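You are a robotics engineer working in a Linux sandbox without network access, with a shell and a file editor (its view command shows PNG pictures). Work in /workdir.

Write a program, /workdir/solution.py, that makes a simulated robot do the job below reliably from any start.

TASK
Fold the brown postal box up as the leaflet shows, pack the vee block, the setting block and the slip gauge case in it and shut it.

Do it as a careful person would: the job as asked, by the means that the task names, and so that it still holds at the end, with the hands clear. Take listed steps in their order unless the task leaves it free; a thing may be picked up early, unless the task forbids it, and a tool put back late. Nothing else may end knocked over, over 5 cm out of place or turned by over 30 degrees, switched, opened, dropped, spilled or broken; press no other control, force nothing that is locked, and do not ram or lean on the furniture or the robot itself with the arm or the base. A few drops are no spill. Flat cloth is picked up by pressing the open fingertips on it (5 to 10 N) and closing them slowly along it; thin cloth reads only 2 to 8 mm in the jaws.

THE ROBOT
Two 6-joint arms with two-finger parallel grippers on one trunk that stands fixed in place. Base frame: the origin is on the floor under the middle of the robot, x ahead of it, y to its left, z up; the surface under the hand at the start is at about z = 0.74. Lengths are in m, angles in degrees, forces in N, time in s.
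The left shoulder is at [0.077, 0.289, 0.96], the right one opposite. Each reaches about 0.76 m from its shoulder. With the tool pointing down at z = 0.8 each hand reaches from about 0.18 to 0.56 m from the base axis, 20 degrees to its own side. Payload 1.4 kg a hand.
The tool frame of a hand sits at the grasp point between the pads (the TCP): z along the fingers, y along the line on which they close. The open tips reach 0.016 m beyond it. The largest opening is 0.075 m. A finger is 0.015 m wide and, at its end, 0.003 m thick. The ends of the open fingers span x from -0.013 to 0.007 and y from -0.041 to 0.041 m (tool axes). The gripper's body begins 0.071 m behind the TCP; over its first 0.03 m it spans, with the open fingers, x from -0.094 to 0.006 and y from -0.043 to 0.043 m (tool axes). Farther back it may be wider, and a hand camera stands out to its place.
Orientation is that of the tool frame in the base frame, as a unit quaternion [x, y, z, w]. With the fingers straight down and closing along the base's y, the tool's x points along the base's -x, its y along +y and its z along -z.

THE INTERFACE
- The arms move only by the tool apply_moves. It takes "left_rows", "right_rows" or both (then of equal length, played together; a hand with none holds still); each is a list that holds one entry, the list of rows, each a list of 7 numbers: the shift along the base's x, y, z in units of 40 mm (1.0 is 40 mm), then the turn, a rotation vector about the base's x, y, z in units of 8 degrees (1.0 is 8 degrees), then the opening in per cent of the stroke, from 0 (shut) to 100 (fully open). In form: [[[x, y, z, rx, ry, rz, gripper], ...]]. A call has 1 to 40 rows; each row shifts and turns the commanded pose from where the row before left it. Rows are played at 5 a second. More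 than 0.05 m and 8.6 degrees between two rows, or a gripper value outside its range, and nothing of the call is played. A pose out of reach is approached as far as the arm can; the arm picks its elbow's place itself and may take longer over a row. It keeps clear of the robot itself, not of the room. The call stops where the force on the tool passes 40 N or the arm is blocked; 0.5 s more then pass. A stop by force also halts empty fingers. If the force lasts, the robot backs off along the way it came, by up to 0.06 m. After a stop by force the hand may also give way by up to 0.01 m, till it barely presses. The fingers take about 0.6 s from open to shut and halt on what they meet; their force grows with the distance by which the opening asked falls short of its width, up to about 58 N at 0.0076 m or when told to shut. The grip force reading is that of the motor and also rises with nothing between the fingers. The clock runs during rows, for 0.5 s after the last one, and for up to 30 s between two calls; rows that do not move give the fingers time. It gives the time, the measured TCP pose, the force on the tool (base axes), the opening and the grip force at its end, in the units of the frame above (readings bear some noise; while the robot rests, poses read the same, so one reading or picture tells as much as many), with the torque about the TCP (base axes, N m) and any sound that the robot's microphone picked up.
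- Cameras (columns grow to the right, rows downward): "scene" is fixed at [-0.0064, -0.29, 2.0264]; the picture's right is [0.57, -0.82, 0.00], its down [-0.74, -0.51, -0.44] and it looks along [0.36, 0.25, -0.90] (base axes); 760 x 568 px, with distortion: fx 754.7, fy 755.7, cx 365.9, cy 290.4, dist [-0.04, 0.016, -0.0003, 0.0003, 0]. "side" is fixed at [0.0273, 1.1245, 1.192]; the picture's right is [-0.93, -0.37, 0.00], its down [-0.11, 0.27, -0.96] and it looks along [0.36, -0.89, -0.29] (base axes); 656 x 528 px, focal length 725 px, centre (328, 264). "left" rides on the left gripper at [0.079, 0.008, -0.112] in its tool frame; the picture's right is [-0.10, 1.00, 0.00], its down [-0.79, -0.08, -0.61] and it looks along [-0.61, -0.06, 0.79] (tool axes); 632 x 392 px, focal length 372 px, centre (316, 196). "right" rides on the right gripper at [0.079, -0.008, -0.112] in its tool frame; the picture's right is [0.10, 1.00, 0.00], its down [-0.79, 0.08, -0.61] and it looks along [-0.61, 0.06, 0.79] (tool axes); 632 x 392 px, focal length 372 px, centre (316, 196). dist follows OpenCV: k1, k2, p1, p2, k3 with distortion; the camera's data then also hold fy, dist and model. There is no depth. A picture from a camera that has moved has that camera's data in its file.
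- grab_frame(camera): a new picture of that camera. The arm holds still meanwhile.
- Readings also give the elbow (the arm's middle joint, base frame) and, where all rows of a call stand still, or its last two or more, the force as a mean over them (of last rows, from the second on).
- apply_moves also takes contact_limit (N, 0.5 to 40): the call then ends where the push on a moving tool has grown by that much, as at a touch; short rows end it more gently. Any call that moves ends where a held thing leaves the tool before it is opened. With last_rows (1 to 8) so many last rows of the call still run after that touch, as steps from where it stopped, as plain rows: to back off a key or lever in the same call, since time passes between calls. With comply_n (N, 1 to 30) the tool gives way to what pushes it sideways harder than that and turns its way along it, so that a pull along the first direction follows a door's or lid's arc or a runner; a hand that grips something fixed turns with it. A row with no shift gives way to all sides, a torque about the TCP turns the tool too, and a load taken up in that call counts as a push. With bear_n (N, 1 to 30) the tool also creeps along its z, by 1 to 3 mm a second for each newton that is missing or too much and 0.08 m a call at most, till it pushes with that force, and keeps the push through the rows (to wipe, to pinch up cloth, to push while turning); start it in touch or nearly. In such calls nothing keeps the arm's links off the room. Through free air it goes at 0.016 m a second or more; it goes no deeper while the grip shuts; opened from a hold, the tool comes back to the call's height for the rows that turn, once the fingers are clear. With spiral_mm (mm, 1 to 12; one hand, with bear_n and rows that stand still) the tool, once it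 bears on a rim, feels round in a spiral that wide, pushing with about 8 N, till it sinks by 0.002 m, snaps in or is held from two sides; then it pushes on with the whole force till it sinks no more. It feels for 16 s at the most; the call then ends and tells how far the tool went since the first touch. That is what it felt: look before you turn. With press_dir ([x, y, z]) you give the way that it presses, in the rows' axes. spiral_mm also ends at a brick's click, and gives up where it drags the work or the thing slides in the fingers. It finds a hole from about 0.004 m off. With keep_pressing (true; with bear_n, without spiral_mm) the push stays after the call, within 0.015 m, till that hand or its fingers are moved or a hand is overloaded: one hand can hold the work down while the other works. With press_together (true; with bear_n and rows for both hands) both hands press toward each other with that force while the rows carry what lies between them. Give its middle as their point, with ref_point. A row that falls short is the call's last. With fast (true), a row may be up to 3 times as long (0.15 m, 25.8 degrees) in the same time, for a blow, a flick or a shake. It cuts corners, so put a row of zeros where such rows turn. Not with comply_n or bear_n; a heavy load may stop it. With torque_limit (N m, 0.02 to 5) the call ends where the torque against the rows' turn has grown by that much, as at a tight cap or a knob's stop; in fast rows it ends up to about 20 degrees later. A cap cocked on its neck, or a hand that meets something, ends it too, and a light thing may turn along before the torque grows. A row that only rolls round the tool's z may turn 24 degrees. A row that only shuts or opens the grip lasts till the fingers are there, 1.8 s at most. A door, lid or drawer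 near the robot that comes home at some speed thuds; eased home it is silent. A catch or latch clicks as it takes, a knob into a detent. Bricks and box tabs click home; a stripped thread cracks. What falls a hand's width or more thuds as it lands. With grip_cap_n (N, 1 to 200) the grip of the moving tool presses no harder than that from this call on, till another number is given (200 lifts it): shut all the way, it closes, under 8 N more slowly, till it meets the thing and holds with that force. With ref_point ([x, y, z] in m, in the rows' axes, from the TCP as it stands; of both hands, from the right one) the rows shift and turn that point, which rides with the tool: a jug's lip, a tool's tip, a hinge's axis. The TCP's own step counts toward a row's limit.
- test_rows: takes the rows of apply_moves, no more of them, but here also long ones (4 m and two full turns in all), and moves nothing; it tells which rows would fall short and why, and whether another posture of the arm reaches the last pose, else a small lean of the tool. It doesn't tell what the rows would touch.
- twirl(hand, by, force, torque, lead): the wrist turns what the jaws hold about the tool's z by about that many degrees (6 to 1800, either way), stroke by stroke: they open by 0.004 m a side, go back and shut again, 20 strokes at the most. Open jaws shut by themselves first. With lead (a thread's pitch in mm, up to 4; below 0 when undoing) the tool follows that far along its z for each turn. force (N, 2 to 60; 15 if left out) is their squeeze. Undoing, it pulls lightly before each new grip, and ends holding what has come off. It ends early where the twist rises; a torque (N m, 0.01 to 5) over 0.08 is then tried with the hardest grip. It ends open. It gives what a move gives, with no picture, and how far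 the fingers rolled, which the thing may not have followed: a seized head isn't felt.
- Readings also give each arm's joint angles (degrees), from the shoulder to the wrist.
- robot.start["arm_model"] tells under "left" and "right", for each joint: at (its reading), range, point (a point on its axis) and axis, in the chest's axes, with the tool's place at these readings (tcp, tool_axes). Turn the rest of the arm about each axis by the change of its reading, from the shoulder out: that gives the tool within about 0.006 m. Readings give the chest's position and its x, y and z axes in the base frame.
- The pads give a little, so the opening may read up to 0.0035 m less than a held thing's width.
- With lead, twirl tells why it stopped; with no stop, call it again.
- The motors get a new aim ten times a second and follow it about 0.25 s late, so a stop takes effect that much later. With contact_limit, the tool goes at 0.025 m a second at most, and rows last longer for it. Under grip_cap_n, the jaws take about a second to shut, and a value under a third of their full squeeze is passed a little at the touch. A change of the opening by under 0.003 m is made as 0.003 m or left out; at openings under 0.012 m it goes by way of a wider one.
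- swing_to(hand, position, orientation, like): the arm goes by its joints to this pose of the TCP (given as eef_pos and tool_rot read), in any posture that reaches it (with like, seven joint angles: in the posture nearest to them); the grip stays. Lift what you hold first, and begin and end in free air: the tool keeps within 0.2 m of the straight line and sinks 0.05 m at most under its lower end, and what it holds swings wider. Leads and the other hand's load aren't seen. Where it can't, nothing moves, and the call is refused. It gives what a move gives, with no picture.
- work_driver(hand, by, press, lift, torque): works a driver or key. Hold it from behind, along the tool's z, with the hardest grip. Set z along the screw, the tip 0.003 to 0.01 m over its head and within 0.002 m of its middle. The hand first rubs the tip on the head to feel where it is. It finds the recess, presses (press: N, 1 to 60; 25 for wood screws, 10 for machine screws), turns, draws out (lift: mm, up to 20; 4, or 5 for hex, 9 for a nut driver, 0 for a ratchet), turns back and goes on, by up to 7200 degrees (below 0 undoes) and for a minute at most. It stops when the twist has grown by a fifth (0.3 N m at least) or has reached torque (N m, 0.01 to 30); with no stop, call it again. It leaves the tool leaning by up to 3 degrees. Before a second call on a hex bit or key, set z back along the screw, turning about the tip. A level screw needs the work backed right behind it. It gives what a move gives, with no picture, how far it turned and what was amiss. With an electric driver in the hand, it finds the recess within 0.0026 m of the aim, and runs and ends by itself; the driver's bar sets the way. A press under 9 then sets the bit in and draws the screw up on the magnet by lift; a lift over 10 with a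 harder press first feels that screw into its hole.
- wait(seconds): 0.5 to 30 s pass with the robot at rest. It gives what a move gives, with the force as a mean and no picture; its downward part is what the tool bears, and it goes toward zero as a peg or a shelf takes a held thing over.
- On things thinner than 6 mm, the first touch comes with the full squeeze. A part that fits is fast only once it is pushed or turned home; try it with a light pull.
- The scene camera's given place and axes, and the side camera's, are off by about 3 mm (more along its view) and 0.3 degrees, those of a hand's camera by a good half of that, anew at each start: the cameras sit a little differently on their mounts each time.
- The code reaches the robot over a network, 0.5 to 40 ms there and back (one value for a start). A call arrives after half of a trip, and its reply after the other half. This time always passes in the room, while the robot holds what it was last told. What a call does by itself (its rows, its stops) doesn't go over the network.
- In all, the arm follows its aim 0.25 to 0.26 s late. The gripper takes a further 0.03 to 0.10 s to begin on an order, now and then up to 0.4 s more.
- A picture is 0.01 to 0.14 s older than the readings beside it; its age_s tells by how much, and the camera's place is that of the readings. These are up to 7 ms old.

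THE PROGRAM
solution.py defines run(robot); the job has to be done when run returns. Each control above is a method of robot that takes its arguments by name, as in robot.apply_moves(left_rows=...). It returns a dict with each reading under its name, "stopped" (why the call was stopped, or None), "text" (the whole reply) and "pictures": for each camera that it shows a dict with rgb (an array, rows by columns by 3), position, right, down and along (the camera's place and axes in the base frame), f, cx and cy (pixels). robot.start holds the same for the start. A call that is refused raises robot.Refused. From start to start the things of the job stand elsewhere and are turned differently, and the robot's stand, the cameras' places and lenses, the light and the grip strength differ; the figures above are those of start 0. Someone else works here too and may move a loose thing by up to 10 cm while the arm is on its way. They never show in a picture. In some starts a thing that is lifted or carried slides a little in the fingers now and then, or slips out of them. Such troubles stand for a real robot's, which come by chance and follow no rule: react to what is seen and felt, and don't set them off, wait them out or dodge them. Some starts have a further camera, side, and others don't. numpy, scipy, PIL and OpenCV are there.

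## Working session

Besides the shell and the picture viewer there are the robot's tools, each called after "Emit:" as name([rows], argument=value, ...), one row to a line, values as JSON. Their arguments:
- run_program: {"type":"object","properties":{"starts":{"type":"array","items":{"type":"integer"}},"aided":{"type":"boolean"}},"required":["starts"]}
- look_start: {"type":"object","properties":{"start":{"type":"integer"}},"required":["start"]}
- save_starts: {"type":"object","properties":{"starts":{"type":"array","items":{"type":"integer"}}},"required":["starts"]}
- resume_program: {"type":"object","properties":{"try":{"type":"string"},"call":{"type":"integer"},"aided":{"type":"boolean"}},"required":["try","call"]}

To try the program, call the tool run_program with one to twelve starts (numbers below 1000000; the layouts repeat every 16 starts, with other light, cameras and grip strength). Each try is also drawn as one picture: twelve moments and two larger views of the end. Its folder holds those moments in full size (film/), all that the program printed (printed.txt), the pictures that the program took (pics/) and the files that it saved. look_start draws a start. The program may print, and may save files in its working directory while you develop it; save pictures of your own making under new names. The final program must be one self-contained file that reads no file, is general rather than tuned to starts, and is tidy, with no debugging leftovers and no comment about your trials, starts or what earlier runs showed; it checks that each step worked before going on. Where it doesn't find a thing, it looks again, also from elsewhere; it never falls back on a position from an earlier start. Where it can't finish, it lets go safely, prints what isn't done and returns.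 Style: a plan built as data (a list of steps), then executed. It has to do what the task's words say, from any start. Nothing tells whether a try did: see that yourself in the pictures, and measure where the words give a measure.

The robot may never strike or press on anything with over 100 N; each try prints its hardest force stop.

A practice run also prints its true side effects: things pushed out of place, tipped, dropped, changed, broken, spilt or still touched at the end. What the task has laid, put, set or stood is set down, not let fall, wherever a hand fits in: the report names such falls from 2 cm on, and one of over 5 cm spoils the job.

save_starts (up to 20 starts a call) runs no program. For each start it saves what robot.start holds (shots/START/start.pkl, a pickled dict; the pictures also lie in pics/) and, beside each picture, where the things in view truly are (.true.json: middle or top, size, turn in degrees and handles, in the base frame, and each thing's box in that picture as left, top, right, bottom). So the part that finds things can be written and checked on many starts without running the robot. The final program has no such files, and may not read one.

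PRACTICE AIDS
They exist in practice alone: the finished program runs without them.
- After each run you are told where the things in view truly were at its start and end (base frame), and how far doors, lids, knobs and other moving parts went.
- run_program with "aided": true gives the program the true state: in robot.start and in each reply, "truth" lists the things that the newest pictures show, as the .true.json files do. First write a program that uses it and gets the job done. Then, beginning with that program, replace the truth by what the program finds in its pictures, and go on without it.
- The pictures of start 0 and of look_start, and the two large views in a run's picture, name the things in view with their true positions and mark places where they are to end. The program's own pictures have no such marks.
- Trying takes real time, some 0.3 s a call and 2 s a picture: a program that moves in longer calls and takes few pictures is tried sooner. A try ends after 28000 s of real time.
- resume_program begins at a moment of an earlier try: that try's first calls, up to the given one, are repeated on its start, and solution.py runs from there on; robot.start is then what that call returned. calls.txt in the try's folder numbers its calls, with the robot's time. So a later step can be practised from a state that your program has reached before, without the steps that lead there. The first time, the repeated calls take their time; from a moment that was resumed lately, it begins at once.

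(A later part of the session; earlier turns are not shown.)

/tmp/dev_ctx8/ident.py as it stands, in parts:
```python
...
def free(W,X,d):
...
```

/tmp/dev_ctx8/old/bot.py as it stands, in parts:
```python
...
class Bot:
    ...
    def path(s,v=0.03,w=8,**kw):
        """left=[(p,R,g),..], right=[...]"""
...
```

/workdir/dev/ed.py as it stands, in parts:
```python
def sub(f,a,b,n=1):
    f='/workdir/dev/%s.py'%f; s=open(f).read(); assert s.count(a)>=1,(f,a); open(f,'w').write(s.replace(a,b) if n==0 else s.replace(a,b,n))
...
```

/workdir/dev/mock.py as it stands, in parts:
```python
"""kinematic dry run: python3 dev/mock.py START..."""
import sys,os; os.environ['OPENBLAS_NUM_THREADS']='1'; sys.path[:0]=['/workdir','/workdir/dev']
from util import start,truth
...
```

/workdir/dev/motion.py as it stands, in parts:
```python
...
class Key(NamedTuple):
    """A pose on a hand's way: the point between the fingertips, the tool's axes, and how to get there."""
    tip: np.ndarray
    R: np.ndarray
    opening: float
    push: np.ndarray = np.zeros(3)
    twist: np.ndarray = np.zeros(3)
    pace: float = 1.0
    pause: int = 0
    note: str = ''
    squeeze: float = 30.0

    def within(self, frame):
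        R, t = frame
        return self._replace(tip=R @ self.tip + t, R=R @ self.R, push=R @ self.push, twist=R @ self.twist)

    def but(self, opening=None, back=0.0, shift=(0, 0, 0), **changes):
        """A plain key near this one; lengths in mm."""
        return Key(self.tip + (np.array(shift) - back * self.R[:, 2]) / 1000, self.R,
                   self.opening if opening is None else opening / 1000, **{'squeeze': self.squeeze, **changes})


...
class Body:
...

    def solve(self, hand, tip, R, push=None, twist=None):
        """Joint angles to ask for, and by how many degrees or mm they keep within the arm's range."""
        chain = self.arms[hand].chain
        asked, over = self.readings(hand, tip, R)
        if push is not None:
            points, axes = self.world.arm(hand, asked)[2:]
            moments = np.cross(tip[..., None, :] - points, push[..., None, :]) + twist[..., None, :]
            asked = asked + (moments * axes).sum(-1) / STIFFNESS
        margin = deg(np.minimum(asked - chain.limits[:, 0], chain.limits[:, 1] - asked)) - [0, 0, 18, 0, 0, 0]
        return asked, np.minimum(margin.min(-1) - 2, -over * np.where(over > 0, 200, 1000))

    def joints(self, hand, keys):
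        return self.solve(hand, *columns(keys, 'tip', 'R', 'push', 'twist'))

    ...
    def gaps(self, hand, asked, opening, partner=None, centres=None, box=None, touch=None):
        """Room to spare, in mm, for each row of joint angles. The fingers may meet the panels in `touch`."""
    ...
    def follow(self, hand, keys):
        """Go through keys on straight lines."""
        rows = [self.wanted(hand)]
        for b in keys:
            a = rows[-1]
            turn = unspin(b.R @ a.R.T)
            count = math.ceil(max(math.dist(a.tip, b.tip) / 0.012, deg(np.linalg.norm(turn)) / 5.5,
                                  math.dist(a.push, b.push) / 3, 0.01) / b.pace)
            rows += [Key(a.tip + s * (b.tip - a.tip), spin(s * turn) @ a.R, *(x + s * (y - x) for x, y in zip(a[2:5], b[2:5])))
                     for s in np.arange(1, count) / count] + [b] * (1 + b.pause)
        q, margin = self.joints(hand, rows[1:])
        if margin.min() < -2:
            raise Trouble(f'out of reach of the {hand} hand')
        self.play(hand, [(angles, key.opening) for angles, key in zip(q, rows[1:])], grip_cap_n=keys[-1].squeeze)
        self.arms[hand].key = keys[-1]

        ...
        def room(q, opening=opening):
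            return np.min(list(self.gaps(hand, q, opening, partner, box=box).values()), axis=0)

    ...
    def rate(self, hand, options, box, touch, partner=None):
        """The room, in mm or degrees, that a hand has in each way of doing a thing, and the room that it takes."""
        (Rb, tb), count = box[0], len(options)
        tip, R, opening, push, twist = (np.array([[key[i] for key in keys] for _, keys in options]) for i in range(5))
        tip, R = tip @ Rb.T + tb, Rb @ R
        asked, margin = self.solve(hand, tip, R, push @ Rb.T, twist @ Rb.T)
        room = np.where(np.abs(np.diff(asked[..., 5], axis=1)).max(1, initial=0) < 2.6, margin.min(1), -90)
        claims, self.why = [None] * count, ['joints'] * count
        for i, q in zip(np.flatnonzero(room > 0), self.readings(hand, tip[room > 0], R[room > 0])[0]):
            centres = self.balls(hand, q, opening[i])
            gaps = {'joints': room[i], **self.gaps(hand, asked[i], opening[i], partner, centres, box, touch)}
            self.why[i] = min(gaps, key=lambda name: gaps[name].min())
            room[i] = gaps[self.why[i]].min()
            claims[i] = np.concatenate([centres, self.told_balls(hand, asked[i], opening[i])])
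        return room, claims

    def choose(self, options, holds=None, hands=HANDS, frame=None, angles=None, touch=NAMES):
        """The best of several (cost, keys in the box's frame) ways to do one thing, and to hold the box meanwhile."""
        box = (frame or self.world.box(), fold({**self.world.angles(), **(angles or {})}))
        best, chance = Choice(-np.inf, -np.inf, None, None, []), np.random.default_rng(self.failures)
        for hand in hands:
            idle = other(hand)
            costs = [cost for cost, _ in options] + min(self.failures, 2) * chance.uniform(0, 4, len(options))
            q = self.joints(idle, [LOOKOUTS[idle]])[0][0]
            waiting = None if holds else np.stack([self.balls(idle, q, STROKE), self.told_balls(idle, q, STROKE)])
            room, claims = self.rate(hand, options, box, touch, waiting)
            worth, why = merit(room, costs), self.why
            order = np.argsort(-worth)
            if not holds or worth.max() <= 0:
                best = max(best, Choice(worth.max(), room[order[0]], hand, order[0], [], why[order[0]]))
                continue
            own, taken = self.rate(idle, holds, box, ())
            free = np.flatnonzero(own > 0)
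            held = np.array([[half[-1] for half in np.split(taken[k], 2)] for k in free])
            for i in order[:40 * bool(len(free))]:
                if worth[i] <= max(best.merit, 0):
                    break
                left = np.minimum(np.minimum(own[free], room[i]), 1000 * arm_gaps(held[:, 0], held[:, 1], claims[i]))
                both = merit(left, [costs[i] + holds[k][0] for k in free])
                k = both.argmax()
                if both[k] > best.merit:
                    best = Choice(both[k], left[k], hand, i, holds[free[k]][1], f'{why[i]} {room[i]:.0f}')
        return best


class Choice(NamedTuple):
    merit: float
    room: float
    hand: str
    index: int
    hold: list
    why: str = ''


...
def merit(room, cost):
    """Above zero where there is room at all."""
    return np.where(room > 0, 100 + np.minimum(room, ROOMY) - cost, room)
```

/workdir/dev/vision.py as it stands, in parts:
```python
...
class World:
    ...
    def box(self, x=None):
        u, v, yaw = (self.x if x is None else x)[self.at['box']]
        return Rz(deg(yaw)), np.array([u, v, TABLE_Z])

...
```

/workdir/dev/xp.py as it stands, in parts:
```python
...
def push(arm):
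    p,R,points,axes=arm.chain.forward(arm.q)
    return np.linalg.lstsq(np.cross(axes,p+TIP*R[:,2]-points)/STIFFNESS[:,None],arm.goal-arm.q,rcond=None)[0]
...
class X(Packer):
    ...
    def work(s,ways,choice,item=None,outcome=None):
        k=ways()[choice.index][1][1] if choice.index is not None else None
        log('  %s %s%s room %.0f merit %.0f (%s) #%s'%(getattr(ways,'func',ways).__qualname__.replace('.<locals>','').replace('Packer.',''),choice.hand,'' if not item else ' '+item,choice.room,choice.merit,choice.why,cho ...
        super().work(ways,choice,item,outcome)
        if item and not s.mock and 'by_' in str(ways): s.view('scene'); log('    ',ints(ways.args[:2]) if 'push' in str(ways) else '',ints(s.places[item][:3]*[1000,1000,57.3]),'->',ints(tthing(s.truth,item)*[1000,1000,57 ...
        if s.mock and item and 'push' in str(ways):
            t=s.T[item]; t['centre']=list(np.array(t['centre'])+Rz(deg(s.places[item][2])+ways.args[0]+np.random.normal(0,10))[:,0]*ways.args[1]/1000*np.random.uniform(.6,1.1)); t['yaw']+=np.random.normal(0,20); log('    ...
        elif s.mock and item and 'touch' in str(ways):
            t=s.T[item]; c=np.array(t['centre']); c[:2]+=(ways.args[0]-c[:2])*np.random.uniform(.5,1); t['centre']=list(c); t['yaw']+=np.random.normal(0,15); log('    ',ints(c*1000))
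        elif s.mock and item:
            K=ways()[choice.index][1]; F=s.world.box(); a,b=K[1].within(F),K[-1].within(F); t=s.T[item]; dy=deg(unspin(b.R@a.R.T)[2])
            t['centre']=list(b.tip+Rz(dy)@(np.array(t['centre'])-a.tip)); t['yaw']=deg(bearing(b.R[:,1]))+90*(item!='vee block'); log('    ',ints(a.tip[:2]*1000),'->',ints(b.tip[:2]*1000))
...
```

```bash
cd /workdir && cat dev/job.py
```

```text
from moves import *

SPOT = np.array([0.40, 0.07])
ELBOW_ROOM = 0.34
PACKING_YAW = -14
HANDY = (0.52, -0.12, 0.4)
SEARCH = [(0.55, -0.2), (0.6, 0.05), (0.4, -0.3), (0.7, -0.3), (0.4, 0.1), (0.45, 0.35)]


def cheapest(cost, places, count):
    """The indices of so many cheap places, not too near each other."""
    for _ in range(count):
        i = cost.argmin()
        yield i
        cost = cost + 4 * np.exp(-np.square(places - places[i]).sum(1) / 3)
        cost[i] = np.inf


class Packer(Body):
    """Keeps track of the box and the items, and brings them where the hands can work on them."""

    def __init__(self, robot):
        super().__init__(robot)
        self.leaflet, self.places, self.ready, self.attempts = None, {}, False, Counter()

    def pose(self):
        return self.world.x[self.world.at['box']].copy()

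    def loose(self):
        return [name for name in ITEMS if self.places[name][3] == 0]

    def packed(self, name):
        """Whether an item lies in its own place in the box, clear of where the wings and the flap go."""
        corners = put(relative(frame_at(*self.places[name]), self.world.box()), ITEMS[name].corners())[:, :2]
        return block_gaps(np.array(ITEMS[name].cell), 1000 * corners).max() == 0

    def gaze(self, hand, place, roll=0, distance=0.3):
        here = relative((np.eye(3), np.zeros(3)), self.world.box())
        options = gazes(np.r_[place, TABLE_Z], distance, roll)
        choice = self.choose([(cost, [key.within(here)]) for cost, (key,) in options], hands=[hand])
        if choice.room > 0:
            self.travel(hand, options[choice.index][1][0])
        return self.view(hand)

    def search(self, place):
        hand = 'left' if place[1] > 0.06 else 'right'
        self.park(other(hand))
        return self.gaze(hand, place, 30 * ((self.failures + 1) % 3 - 1))

    def survey(self):
        """Find the table, the leaflet, the blank and the items, and learn the arms' errors from views of the blank."""
        views = [self.view('scene', self.robot.start)] if self.reply is self.robot.start else []
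        for hand in sorted(HANDS, key=lambda hand: -abs(self.measured(hand).tip[1])):
            self.park(hand)
        views += [self.view(camera) for camera in ('scene', *HANDS)]
        for view in views[-2:]:
            self.world.fit_mount(view)
        self.map_room(views)
        places = iter(SEARCH)
        while (pose := find_blank(views, self.world.table)) is None:
            if (place := next(places, None)) is None:
                raise Trouble('the blank is not in sight')
            views.insert(0, self.search(place))
        self.world.reset(self.world.at['box'], pose, [0.008, 0.008, rad(3)])
        self.world.fit(views[-3:-2])
        self.park_both()
        for hand in HANDS:
            for roll in (-50, 50, 0):
                views.append(self.gaze(hand, self.pose()[:2], roll))
                self.world.fit(views[-1:])
            self.park(hand)
        self.map_room(views)
        self.inspect(self.state(), self.state())
        self.locate(*ITEMS)
        self.ready = True

    def map_room(self, views):
        for view in views:
            self.world.aim(view)
        self.world.table = find_table(views)
        self.bounds = outline([*self.world.table, *[foot + ELBOW_ROOM * Rz(a)[:2, 0] for foot in self.feet() for a in range(0, 360, 30)]])
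        self.leaflet = find_leaflet(views, self.world.table)
        self.avoid(self.places)

    def avoid(self, names):
        """Keep the arms off the leaflet and these items."""
        self.blocks = {name: (*frame_at(*self.places[name]), ITEMS[name].bounds()) for name in names}
        if self.leaflet:
            self.blocks['leaflet'] = self.leaflet

    def hide_leaflet(self, view):
        if self.leaflet:
            corners = block_corners(*self.leaflet)
            view.hide(np.linspace(corners[:, None], corners, 17).reshape(-1, 3))

    def spot_items(self, view):
        """Note where the view shows items, on the table or in the box, and tell which it shows."""
        def allowed(place):
            if self.leaflet:
                R, t, bounds = self.leaflet
                if block_gaps(bounds, (np.linspace([*place, TABLE_Z], [*place, 1], 12) - t) @ R).min() < 0.025:
                    return False
            return inside(self.world.table, place) > 0 or level(place)

        def level(place):
            return CARD * (inside(HULLS[0], relative(frame_at(*place, 0), self.world.box())[1][:2]) > 0)
        self.hide_leaflet(view)
        found = find_items(view, allowed, level, self.places)
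        self.places.update(found)
        return set(found)

    def locate(self, *names):
        self.park_both()
        seen = self.spot_items(self.view('scene'))
        for place in [self.places[name][:2] for name in names if name in self.places and name not in seen] + SEARCH:
            if seen >= set(names):
                break
            seen |= self.spot_items(self.search(place))
        self.avoid(self.places)
        self.park_both()
        if not seen >= set(names):
            raise Trouble(f'the {(set(names) - seen).pop()} is not in sight')

    def park_both(self):
        for hand in HANDS:
            self.park(hand)

    def box_view(self, camera):
        view = self.view(camera)
        for name, place in self.places.items():
            view.hide(put(frame_at(*place), 1.2 * ITEMS[name].corners()))
        self.hide_leaflet(view)
        return view

    def measure(self, before, after, lost):
        self.park_both()
        views = [self.box_view(camera) for camera in CAMERAS]
        state = measure_box(views, self.world.table, before, after, lost)
        self.world.doubt(state, 0.003, np.where(state != before, 5, 1)[3:])
        if self.world.fit(views, 0.08 + lost * min(0.04 * (self.failures + 1), 0.16)):
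            return True
        self.world.doubt(np.r_[(state if lost else after)[:3], before[3:]], 0.003, 5)
        return False

    def level(self):
        """Press the empty tray down, in case it has come to rest on its lid. Tells whether that was done."""
        ways = levels(self.world.angles())
        if 20 < self.world.angles()['back'] < 70 and len(self.loose()) == len(ITEMS):
            choice = self.choose(ways)
            if choice.room > 0:
                self.travel(choice.hand, ways[choice.index][1][0].within(self.world.box()))
                self.perform(choice.hand, ways[choice.index][1])
                return True
        return False

    def inspect(self, before, after):
        """Measure the box after work that was to take it from one state to another."""
        for lost in (False, True):
            if self.measure(before, after, lost) or (self.level() and self.measure(before, after, lost)):
                return
        raise Trouble('the box does not look as it should')

    def sight(self, hand, item=None):
        """Look from close by, and check that the box or the item is still where it was."""
        if item is None:
            self.world.doubt(self.state(), 0.002, 2)
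            if not self.world.fit([self.box_view(hand)], 0.12 + 0.05 * self.failures):
                raise Trouble('the box has been moved')
            return
        was, period = self.places[item], ITEMS[item].period()
        if item not in self.spot_items(self.view(hand)):
            raise Trouble(f'the {item} is gone from its place')
        now = self.places[item]
        now[2] -= period * round((now[2] - was[2]) / period)
        if math.dist(now[:2], was[:2]) > (0.035 if self.failures else 0.02) or abs(now[2] - was[2]) > rad(12):
            raise Trouble(f'the {item} has been moved')

    def work(self, ways, choice, item=None, outcome=None):
        """Hold the box if the choice asks for it, look, and do the thing; `ways` gives the options for the state as known."""
        if choice.room <= 0:
            raise Trouble('the hands have no room')
        hand, idle = choice.hand, other(choice.hand)
        if choice.hold:
            self.travel(idle, choice.hold[0].within(self.world.box()))
            self.perform(idle, choice.hold[1:])
        self.travel(hand, ways()[choice.index][1][0].within(self.world.box()))
        self.sight(hand, item)
        self.perform(hand, ways()[choice.index][1])
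        if outcome is not None:
            self.world.x[:len(outcome)] = outcome
        self.park(hand)
        self.perform(idle, choice.hold[-2::-1])
        self.park(idle)

    def let_go(self):
        """Put back what is held, and take both hands clear."""
        for hand in [hand for hand in (self.mover, other(self.mover)) if self.arms[hand].key is not LOOKOUTS[hand]]:
            if self.laden and self.arms[hand].opening > 0.03:
                here, taken = self.measured(hand), self.laden
                with suppress(Trouble):
                    self.follow(hand, [taken._replace(tip=np.r_[key.tip[:2], taken.tip[2] + 0.055], R=key.R) for key in (here, taken)])
                with suppress(Trouble):
                    q = self.joints(hand, [self.measured(hand).but(shift=-depth * UP) for depth in range(0, 70, 4)])[0]
                    self.play(hand, [(angles, 0) for angles in q], contact_limit=8)
            self.laden = None
            with suppress(Trouble):
                here = self.measured(hand).but(min(1000 * self.arms[hand].opening + 14, 75), pause=3)
                self.follow(hand, [here, here.but(back=30, shift=25 * UP)])
            with suppress(Trouble):
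                self.park(hand)
        self.park_both()

    def state(self, pose=None, **creases):
        angles = {**self.world.angles(), **creases}
        return np.r_[self.pose() if pose is None else pose, rad([angles[name] for name in CREASES])]

    def strain(self, poses):
        """How badly places suit the box: by overhang, and by nearness to the chest, the items and the leaflet."""
        def at(points):
            turned = (points[:, 0] + 1j * points[:, 1]) * np.exp(1j * poses[:, 2:])
            return np.stack([turned.real + poses[:, :1], turned.imag + poses[:, 1:2], points[:, 2] + 0 * turned.real], -1)
        corners = at(np.vstack(slabs((0, 0, 0), self.world.angles())))
        base, ears = (inside(self.world.table, at(SLABS[0] * scale)[..., :2]).min(1) for scale in (1, [1.3, 1.7, 1]))
        cost = 30 * ramp(base, 0.015, -0.07) + 6 * ramp(ears, 0.025, -0.06) + 20 * ramp(block_gaps(CHEST, corners).min(1), 0.005, 0)
        placed = fold(self.world.angles())
        edges = at(np.array([put(placed[NAMES[i]], point) for i, point in zip(EDGE_PANEL[::4], EDGE_POINT[::4])]) + TABLE_Z * UP)
        for name in self.loose():
            cost += 3 * ramp(np.linalg.norm(edges[..., :2] - self.places[name][:2], axis=-1).min(1), 0.085, 0.06)
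        if self.leaflet:
            R, t, bounds = self.leaflet
            gap = block_gaps(bounds, (edges - t) @ R).min(1)
            cost += 3 * ramp(gap, 0.06, 0.025) + 30 * ramp(gap, 0.025, 0)
        return cost

    def station(self, yaws, judge, heeded=ITEMS):
        """Bring the box where `judge` finds the hands room, turned near one of these yaws. Returns the choice there."""
        for moves in range(5):
            now, angles = self.pose(), self.world.angles()
            handles = [name for name in ('side-', 'side+') if angles[name] > 40] or [
                name for name in CREASES if 'ear' in name and angles[name] > 45]
            turn = min((rad(yaw) - wrap(now[2] - rad(45)) - rad(45) for yaw in yaws), key=abs) if handles else 0
            far = abs(turn) > rad(95)
            goal = now[2] + (turn / 2 if far else turn)
            poses = np.vstack([now, list(product(SPOT[0] + np.arange(-4, 9, 2) / 100, SPOT[1] + np.arange(-14, 13, 2) / 100,
                                                 goal + rad(np.arange(-32, 33, 8) if handles else [0])))])
            scale = np.array([0.02, 0.04, rad(7)])
            cost = np.abs((poses - [*SPOT, goal]) / scale).sum(1) + np.maximum(self.strain(poses), self.strain((poses + now) / 2))
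            cost[0] += 99 if far else -3 - 3 * moves
            tried = []
            for i in cheapest(cost, poses / scale, 10):
                self.avoid(heeded if i == 0 else ())
                choice = judge(frame_at(*poses[i]))
                worth = choice.merit + (0 if i else 3 + 5 * moves)
                tried.append((worth - cost[i] / 2, i, choice))
                if far or worth >= 100:
                    break
            _, i, choice = max(tried)
            self.avoid(self.places)
            if i == 0:
                return choice
            self.move_box(poses[i], handles)
        raise Trouble('the box finds no place to be worked on')

    def move_box(self, goal, handles):
        """Slide the box to a goal, or as far towards it as a hand can."""
        def by_grip(goal):
            return slides(self.world.angles(), handles, self.pose(), goal)

        def by_touch(goal):
            return draws(1000 * relative(frame_at(*goal), self.world.box())[1])
        now = self.pose()
        self.clear(np.linspace(now, goal, 12))
        self.avoid(self.loose())
        load = {name: relative(frame_at(*place), self.world.box()) for name, place in self.places.items() if place[3]}
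        for how, goal in [(by_grip, goal), (by_grip, (now + goal) / 2)] * bool(handles) + [(by_touch, np.r_[goal[:2], now[2]])] * (not load):
            choice = self.choose(how(goal))
            if choice.room > 0:
                break
        before, after = self.state(), self.state(goal)
        self.work(partial(how, goal), choice, outcome=after)
        for name, (R, t) in load.items():
            self.places[name] = np.r_[put(self.world.box(), t)[:2], goal[2] + unspin(R)[2], CARD]
        self.avoid(self.places)
        self.inspect(before, after)

    def distances(self, sweep, points, names=NAMES):
        """How far points on the table are from the box at any of these places."""
        placed = fold({**self.world.angles(), **ajar(0)})
        points = np.insert(points, 2, TABLE_Z, -1)
        return np.min([panel_gaps(placed, (points - t) @ R, names) for R, t in (frame_at(*pose) for pose in sweep)], axis=0)

    def clear(self, sweep):
        """Set aside the items that the box would come near."""
        later = [(*SPOT, yaw) for yaw in rad(np.arange(-60, 31, 15))]

        def gap(name, poses):
            return self.distances(poses, block_corners(*self.blocks[name])[:, :2]).min()
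        for moved in range(8):
            self.locate(*self.loose())
            near = [name for name in self.loose() if gap(name, sweep[2:]) < min(0.03 - 0.003 * moved, gap(name, sweep[:1]))]
            if not near:
                return
            try:
                self.set_aside(min(near, key=lambda name: self.places[name][1]), sweep, later, 9)
            except Trouble:
                self.let_go()
        raise Trouble('the items stay in the way')

    def burdens(self, name, points, sweep, later, need):
        """How badly places suit an item, and at what height it has to be carried to each."""
        start = self.places[name][:2]
        others = np.array([place[:2] for key, place in self.places.items() if key != name])
        between = np.linspace(start + 0 * points, points, 9)[1:]
        passing = np.linalg.norm(between[..., None, :] - others, axis=-1).min(-1)
        crossing, by_lid = (self.distances([self.pose()], between, names).min(0) for names in (NAMES, ['back', 'lid']))
        way, edge = np.linalg.norm(points - start, axis=1), inside(self.world.table, points)
        left, right = cdist(self.feet(), points)
        reach = right - 0.3 * np.maximum(right - left, 0)
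        cost = (need * ramp(reach, 0.49, 0.78) + 99 * ramp(reach, 0.66, 0.8) + 6 * ramp(edge, 0.075, 0.04) + 99 * (edge < 0.045)
                + 45 * ramp(self.distances(sweep, points), 0.09, 0) + 12 * ramp(self.distances(later, points), 0.1, 0)
                + 30 * ramp(passing[-1], 0.1, 0.04) + 4 * ramp(passing.min(0), 0.08, 0.05) + 10 * ramp(crossing, 0.03, 0)
                + 99 * ramp(by_lid, 0.045, 0.02) * (self.world.angles()['back'] > 7) + way / 0.08 + 2 * self.failures * ramp(way, 0.06, 0))
        if self.leaflet:
            R, t, bounds = self.leaflet
            above = np.concatenate([np.insert(between, 2, TABLE_Z + height, -1) for height in (0, 0.12)])
            cost += 40 * ramp(block_gaps(bounds, (above - t) @ R).min(0), 0.1, 0.02)
        return cost, np.select([crossing < 0.03, passing.min(0) < 0.078], [48, 33], 8)

    def shifts(self, name, *wishes):
        """Better places for an item, the best first, each with the ways to carry it there, or else to draw or push it."""
        def local(pose):
            return relative(frame_at(*pose), self.world.box())

        def by_grip(goal, rise):
            return hands_over(ITEMS[name], local(self.places[name]), local(goal), rise, (0, -18, 18))

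        def by_touch(goal, foot):
            start = (*self.places[name][:2], bearing(place[:2] - foot))
            return drags(ITEMS[name], local(start), 1000 * relative(frame_at(*goal, 0), frame_at(*start))[1])

        def by_push(turn, stroke, foot):
            return nudges(ITEMS[name], local(self.places[name]), turn, stroke, deg(bearing(place[:2] - foot) - place[2]))
        place, grid = self.places[name], GROUND[::4, 60::4].reshape(-1, 3)[:, :2]
        feet = sorted(self.feet(), key=partial(math.dist, place[:2] - [0, 0.1]))
        for foot in feet:
            points = grid[np.abs(np.linalg.norm(grid - foot, axis=1) - 0.47) < 0.18]
            cost, rise = self.burdens(name, points, *wishes)
            for i, towards in product(cheapest(cost, points / 0.03, 8), (self.feet()[1], foot)):
                if cost[i] < 99:
                    yield points[i], partial(by_grip, (*points[i], bearing(points[i] - towards)), rise[i])
        turns, strokes = np.array([(0, 0), *product(range(0, 360, 15), (35, 70, 110))]).T
        points = place[:2] + np.c_[np.cos(place[2] + rad(turns)), np.sin(place[2] + rad(turns))] * strokes[:, None] / 1000
        cost, rise = self.burdens(name, points, *wishes)
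        gain = (cost[0] - cost) * (rise < 40)
        for i, foot in product(np.argsort(-gain)[:min(np.sum(gain > 0), 12 * (self.failures % 5 < 3))], feet):
            yield points[i], partial(by_touch, points[i], foot)
        gain *= 1 - 0.5 * np.abs(np.sin(rad(2 * turns)))
        for i, foot in product(np.argsort(-gain)[:np.sum(gain > 0)], feet):
            if cdist([points[i], place[:2] - 0.035 * unit(points[i] - place[:2])], [foot]).max() < 0.75:
                yield points[i], partial(by_push, turns[i], strokes[i], foot)

    def set_aside(self, name, sweep, later, need):
        """Get an item clear of the box's sweeps and of the other items, and within easy reach as far as there is need."""
        self.avoid(set(self.places) - {name})
        for goal, ways in self.shifts(name, sweep, later, need):
            choice = self.choose(ways(), touch=())
            if choice.room >= 2:
                self.work(ways, choice, name)
                self.places[name][:2] = goal
                return self.inspect(self.state(), self.state())
        raise Trouble(f'the {name} is out of reach')


class Survey(NamedTuple):
    what: str
    leaves: dict = {}
    relies: tuple = ()
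    tries: int = 3
    vital: bool = True

    def done(self, packer):
        return packer.ready

    def do(self, packer):
        packer.survey()


class Fold(NamedTuple):
    """Work on creases: how, with the box turned how, held where, the angles that it leaves, and those that it must."""
    what: str
    ways: Callable
    yaws: tuple
    pin: Callable
    leaves: dict
    needs: Callable
    lying: dict = {}
    relies: tuple = ()
    tries: int = 8
    vital: bool = True

    def done(self, packer):
        return self.needs(packer.world.angles())

    def do(self, packer):
        def ways():
            return self.ways(packer.world.angles())
        holds = self.pin and self.pin()
        choice = packer.station(self.yaws, lambda frame: packer.choose(ways(), holds, frame=frame, angles=self.lying))
        before, after = packer.state(), packer.state(**self.leaves)
        packer.work(ways, choice, outcome=after)
        packer.inspect(before, after)


class Lock(Fold):
    def done(self, packer):
        return packer.attempts[self.what] >= (1 if packer.heard.count('click') >= 2 else 4) and super().done(packer)


class Fetch(NamedTuple):
    what: str
    name: str
    leaves: dict = {}
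    relies: tuple = ()
    tries: int = 8
    vital: bool = False

    def done(self, packer):
        return math.dist(packer.places[self.name][:2], packer.feet()[1]) < 0.685

    def do(self, packer):
        packer.locate(self.name)
        packer.set_aside(self.name, [packer.pose()], [(*SPOT, rad(PACKING_YAW))], 45)
        packer.locate(self.name)


class Pack(NamedTuple):
    what: str
    name: str
    leaves: dict = {}
    relies: tuple = ()
    tries: int = 14
    vital: bool = True

    def done(self, packer):
        return packer.packed(self.name)

    def do(self, packer):
        def ways():
            return packs(ITEMS[self.name], relative(frame_at(*packer.places[self.name]), packer.world.box()))

        def judge(frame):
            return min(packer.choose(options, frame=frame, angles=ajar(0), touch=touch) for options, touch in (
                (shuts(packer.world.angles()), NAMES), (packs(ITEMS['slip gauge case'], relative(frame_at(*HANDY), frame)), ())))
        if len(packer.loose()) == len(ITEMS) and not packer.failures:
            packer.station([PACKING_YAW], judge, ())
        packer.locate(self.name)
        for heeded in (ITEMS, packer.loose()):
            packer.avoid(set(heeded) - {self.name})
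            choice = packer.choose(ways(), touch=() if self.name in packer.loose() else NAMES)
            if choice.room >= 3:
                break
        else:
            return packer.set_aside(self.name, [packer.pose()], [packer.pose()], 45)
        packer.work(ways, choice, self.name)
        packer.places[self.name] = np.r_[put(packer.world.box(), ITEMS[self.name].slot())[:2], packer.pose()[2], CARD]
        packer.inspect(packer.state(), packer.state())
        packer.locate(self.name)


def side_steps(ear):
    side, (u, v) = PANELS[ear][0], np.sign(HINGES[ear][0][:2])
    ears = [name for name in CREASES if PANELS[name][0] == side]
    yaws = (-55, 125)
    lift = Fold(f'lift the {ear}', partial(lifts, ear), yaws,
                partial(pins, u * np.r_[30, 60, 100], -v * np.r_[20, 55, 95], (97 * u, -50 * v), 20),
                {ear: 66}, lambda a: a[ear] > 45 or a[side] > 35)
    return [
        lift,
        Fold(f'haul the {side} up', partial(hauls, ear), yaws, partial(pins, (0, -40 * u), (-50, 0, 50), (-40 * u, 60 * v), 22),
             {ear: -7, side: 53}, lambda a: a[side] > 35 and a[ear] < 15, relies=[lift]),
        Fold(f'fold the {side} over', partial(rakes, side, 38, 44, 145), yaws, None, {side: 72}, lambda a: a[side] > 62),
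        Fold(f'crease the {side}', partial(rakes, side, 38, 58, 175), yaws, None,
             {side: 89, **dict.fromkeys(ears, -25)}, lambda a: a[side] > 84)]


def ear_step(ear, yaw):
    u, v = np.sign(HINGES[ear][0][:2])
    return Fold(f'turn the {ear} in', partial(crimps, ear), (yaw,), partial(pins, -u * np.r_[0, 25, 50], -v * np.r_[35, 10, -15], (0, 0), 12),
                {ear: 87}, lambda a: a[ear] > 79)


PIN_BACK = partial(pins, (-20, 0, 20), (15, 30, 45), (0, 25), 16)
PIN_FRONT = partial(pins, (-30, 0, 30), (-35, -10), (0, -10), 14)
EARS = [ear_step('back ear-', -24), ear_step('back ear+', -24), ear_step('front ear-', 24), ear_step('front ear+', 24)]
SQUARE = [Fold(f'square the {side} up', partial(squares, side), (15,), None, {side: 88}, lambda a, side=side: a[side] > 85, tries=4, vital=False)
          for side in ('side-', 'side+')]
FRONT = [
    Fold('bend the front up', partial(rocks, 'front', 50), (15,), None, {'front': 15}, lambda a: a['front'] > 7),
    Fold('raise the front', raises, (15,), PIN_BACK, wall(47, 3, 0), lambda a: a['front'] > 30),
    *SQUARE,
    Fold('bend its top over', bends, (15,), PIN_BACK, wall(50, 54, 24), lambda a: a['top'] + a['inner'] > 60,
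         wall(90, 90, 90), SQUARE),
    Fold('roll the inner wall over', tucks, (15,), partial(pins, (-20, 0, 20), (40, 60, 88), (0, 25), 16), TRAY,
         lambda a: a['front'] > 80, TRAY, EARS)]
LID = [
    *[Fold(f'turn the {wing} in', partial(rolls, wing), (20,), PIN_FRONT, {wing: 68}, lambda a, wing=wing: a[wing] > 45, ajar(0))
      for wing in ('wing-', 'wing+')],
    Fold('turn the flap in', partial(rolls, 'flap'), (15,), None, {'flap': 63, 'back': 33, 'lid': 1}, lambda a: a['flap'] > 52, ajar(0)),
    *[Fold(f'crease the {wing}', partial(rakes, wing, 30, 43, 175), (15,), None, {wing: 94}, lambda a, wing=wing: a[wing] > 86, ajar(0))
      for wing in ('wing-', 'wing+')]]
PLAN = [
    Survey('find the blank and the items'),
    *side_steps('back ear-'),
    *side_steps('front ear+'),
    *EARS,
    *FRONT,
    Lock('press its tabs home', presses, (15,), None, TRAY, lambda a: a['front'] > 80, relies=FRONT),
    *[Fetch(f'bring the {name} within reach', name) for name in ITEMS],
    Fold('bend the back up', partial(rocks, 'back', 60), (15,), None, {'back': 20}, lambda a: a['back'] > 7),
    Fold('raise the back and the lid', hoists, (18,), PIN_FRONT, {'back': 42, 'lid': 4}, lambda a: a['back'] + a['lid'] > 30),
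    *LID,
    *[Pack(f'pack the {name}', name) for name in ITEMS],
    Fold('shut the lid', shuts, (PACKING_YAW,), None, {'back': 87, 'lid': 96, 'flap': 84},
         lambda a: a['back'] > 78 and a['back'] + a['lid'] > 171, ajar(0), LID),
]


def attempt(packer, step):
    troubles = Trouble, packer.robot.Refused
    packer.failures = packer.attempts[step.what]
    packer.attempts[step.what] += 1
    before = {name: packer.world.angles()[name] for name in step.leaves}
    try:
        step.do(packer)
    except troubles as trouble:
        print(f'{step.what}: {trouble}')
        with suppress(*troubles):
            packer.let_go()
            if packer.ready:
                packer.inspect(packer.state(**before), packer.state(**step.leaves))


def execute(packer, plan):
    """Do each step until it is seen to be done; before a new try, mend what it relies on. Returns the steps that are left."""
    for i, step in enumerate(plan):
        while not step.done(packer) and packer.attempts[step.what] < step.tries:
            if packer.attempts[step.what]:
                execute(packer, step.relies)
            attempt(packer, step)
        if step.vital and not step.done(packer):
            return plan[i:]
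    return []


def run(robot):
    for step in execute(Packer(robot), PLAN):
        print('not done:', step.what)
```

```bash
cd /workdir && cat dev/ed.py && cat > /tmp/e.py <<'EOF'
import sys; sys.path.insert(0,'/workdir/dev')
from ed import *
sub('motion',"    twist: np.ndarray = np.zeros(3)\n","")
sub('motion',", push=R @ self.push, twist=R @ self.twist)",", push=R @ self.push)")
sub('motion',"push=None, twist=None):","push=None):")
sub('motion'," push[..., None, :]) + twist[..., None, :]"," push[..., None, :])")
sub('motion',"'tip', 'R', 'push', 'twist'))","'tip', 'R', 'push'))")
sub('motion',"zip(a[2:5], b[2:5])","zip(a[2:4], b[2:4])")
sub('motion',"tip, R, opening, push, twist = (np.array([[key[i] for key in keys] for _, keys in options]) for i in range(5))","tip, R, opening, push = (np.array([[key[i] for key in keys] for _, keys in options]) for i in range(4))")
sub('motion',"push @ Rb.T, twist @ Rb.T)","push @ Rb.T)")
sub('motion',"        (Rb, tb), count = box[0], len(options)\n","        (Rb, tb), claims = box[0], [None] * len(options)\n")
sub('motion',"        claims, self.why = [None] * count, ['joints'] * count\n","")
sub('motion',"""            gaps = {'joints': room[i], **self.gaps(hand, asked[i], opening[i], partner, centres, box, touch)}
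            self.why[i] = min(gaps, key=lambda name: gaps[name].min())
            room[i] = gaps[self.why[i]].min()
""","""            gaps = self.gaps(hand, asked[i], opening[i], partner, centres, box, touch)
            room[i] = min(room[i], *(gap.min() for gap in gaps.values()))
""")
sub('motion',"worth, why = merit(room, costs), self.why","worth = merit(room, costs)")
sub('motion',"hand, order[0], [], why[order[0]]))","hand, order[0], []))")
sub('motion',"holds[free[k]][1], f'{why[i]} {room[i]:.0f}')","holds[free[k]][1])")
sub('motion',"    why: str = ''\n","")
sub('xp'," merit %.0f (%s) #%s"," merit %.0f #%s")
sub('xp',"choice.merit,choice.why,","choice.merit,")
EOF
python3 /tmp/e.py; grep -n "why\|twist" dev/*.py | head; time python3 dev/mock.py 4 2>&1 | tail -5
```

```text
def sub(f,a,b,n=1):
    f='/workdir/dev/%s.py'%f; s=open(f).read(); assert s.count(a)>=1,(f,a); open(f,'w').write(s.replace(a,b) if n==0 else s.replace(a,b,n))
def between(f,a,b,new):
    f='/workdir/dev/%s.py'%f; s=open(f).read(); i=s.index(a); j=s.index(b,i); open(f,'w').write(s[:i]+new+s[j:])
33 shut the lid  t=777.8 call=330 real=42
  move_box.by_grip left room 31 merit 116 #14 (400,110,24)
  Fold.do.ways left room 20 merit 110 #7 (400,130,-14)
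LEFT [] t=815 real=43

real	0m43.985s
user	0m40.299s
sys	0m2.899s
```

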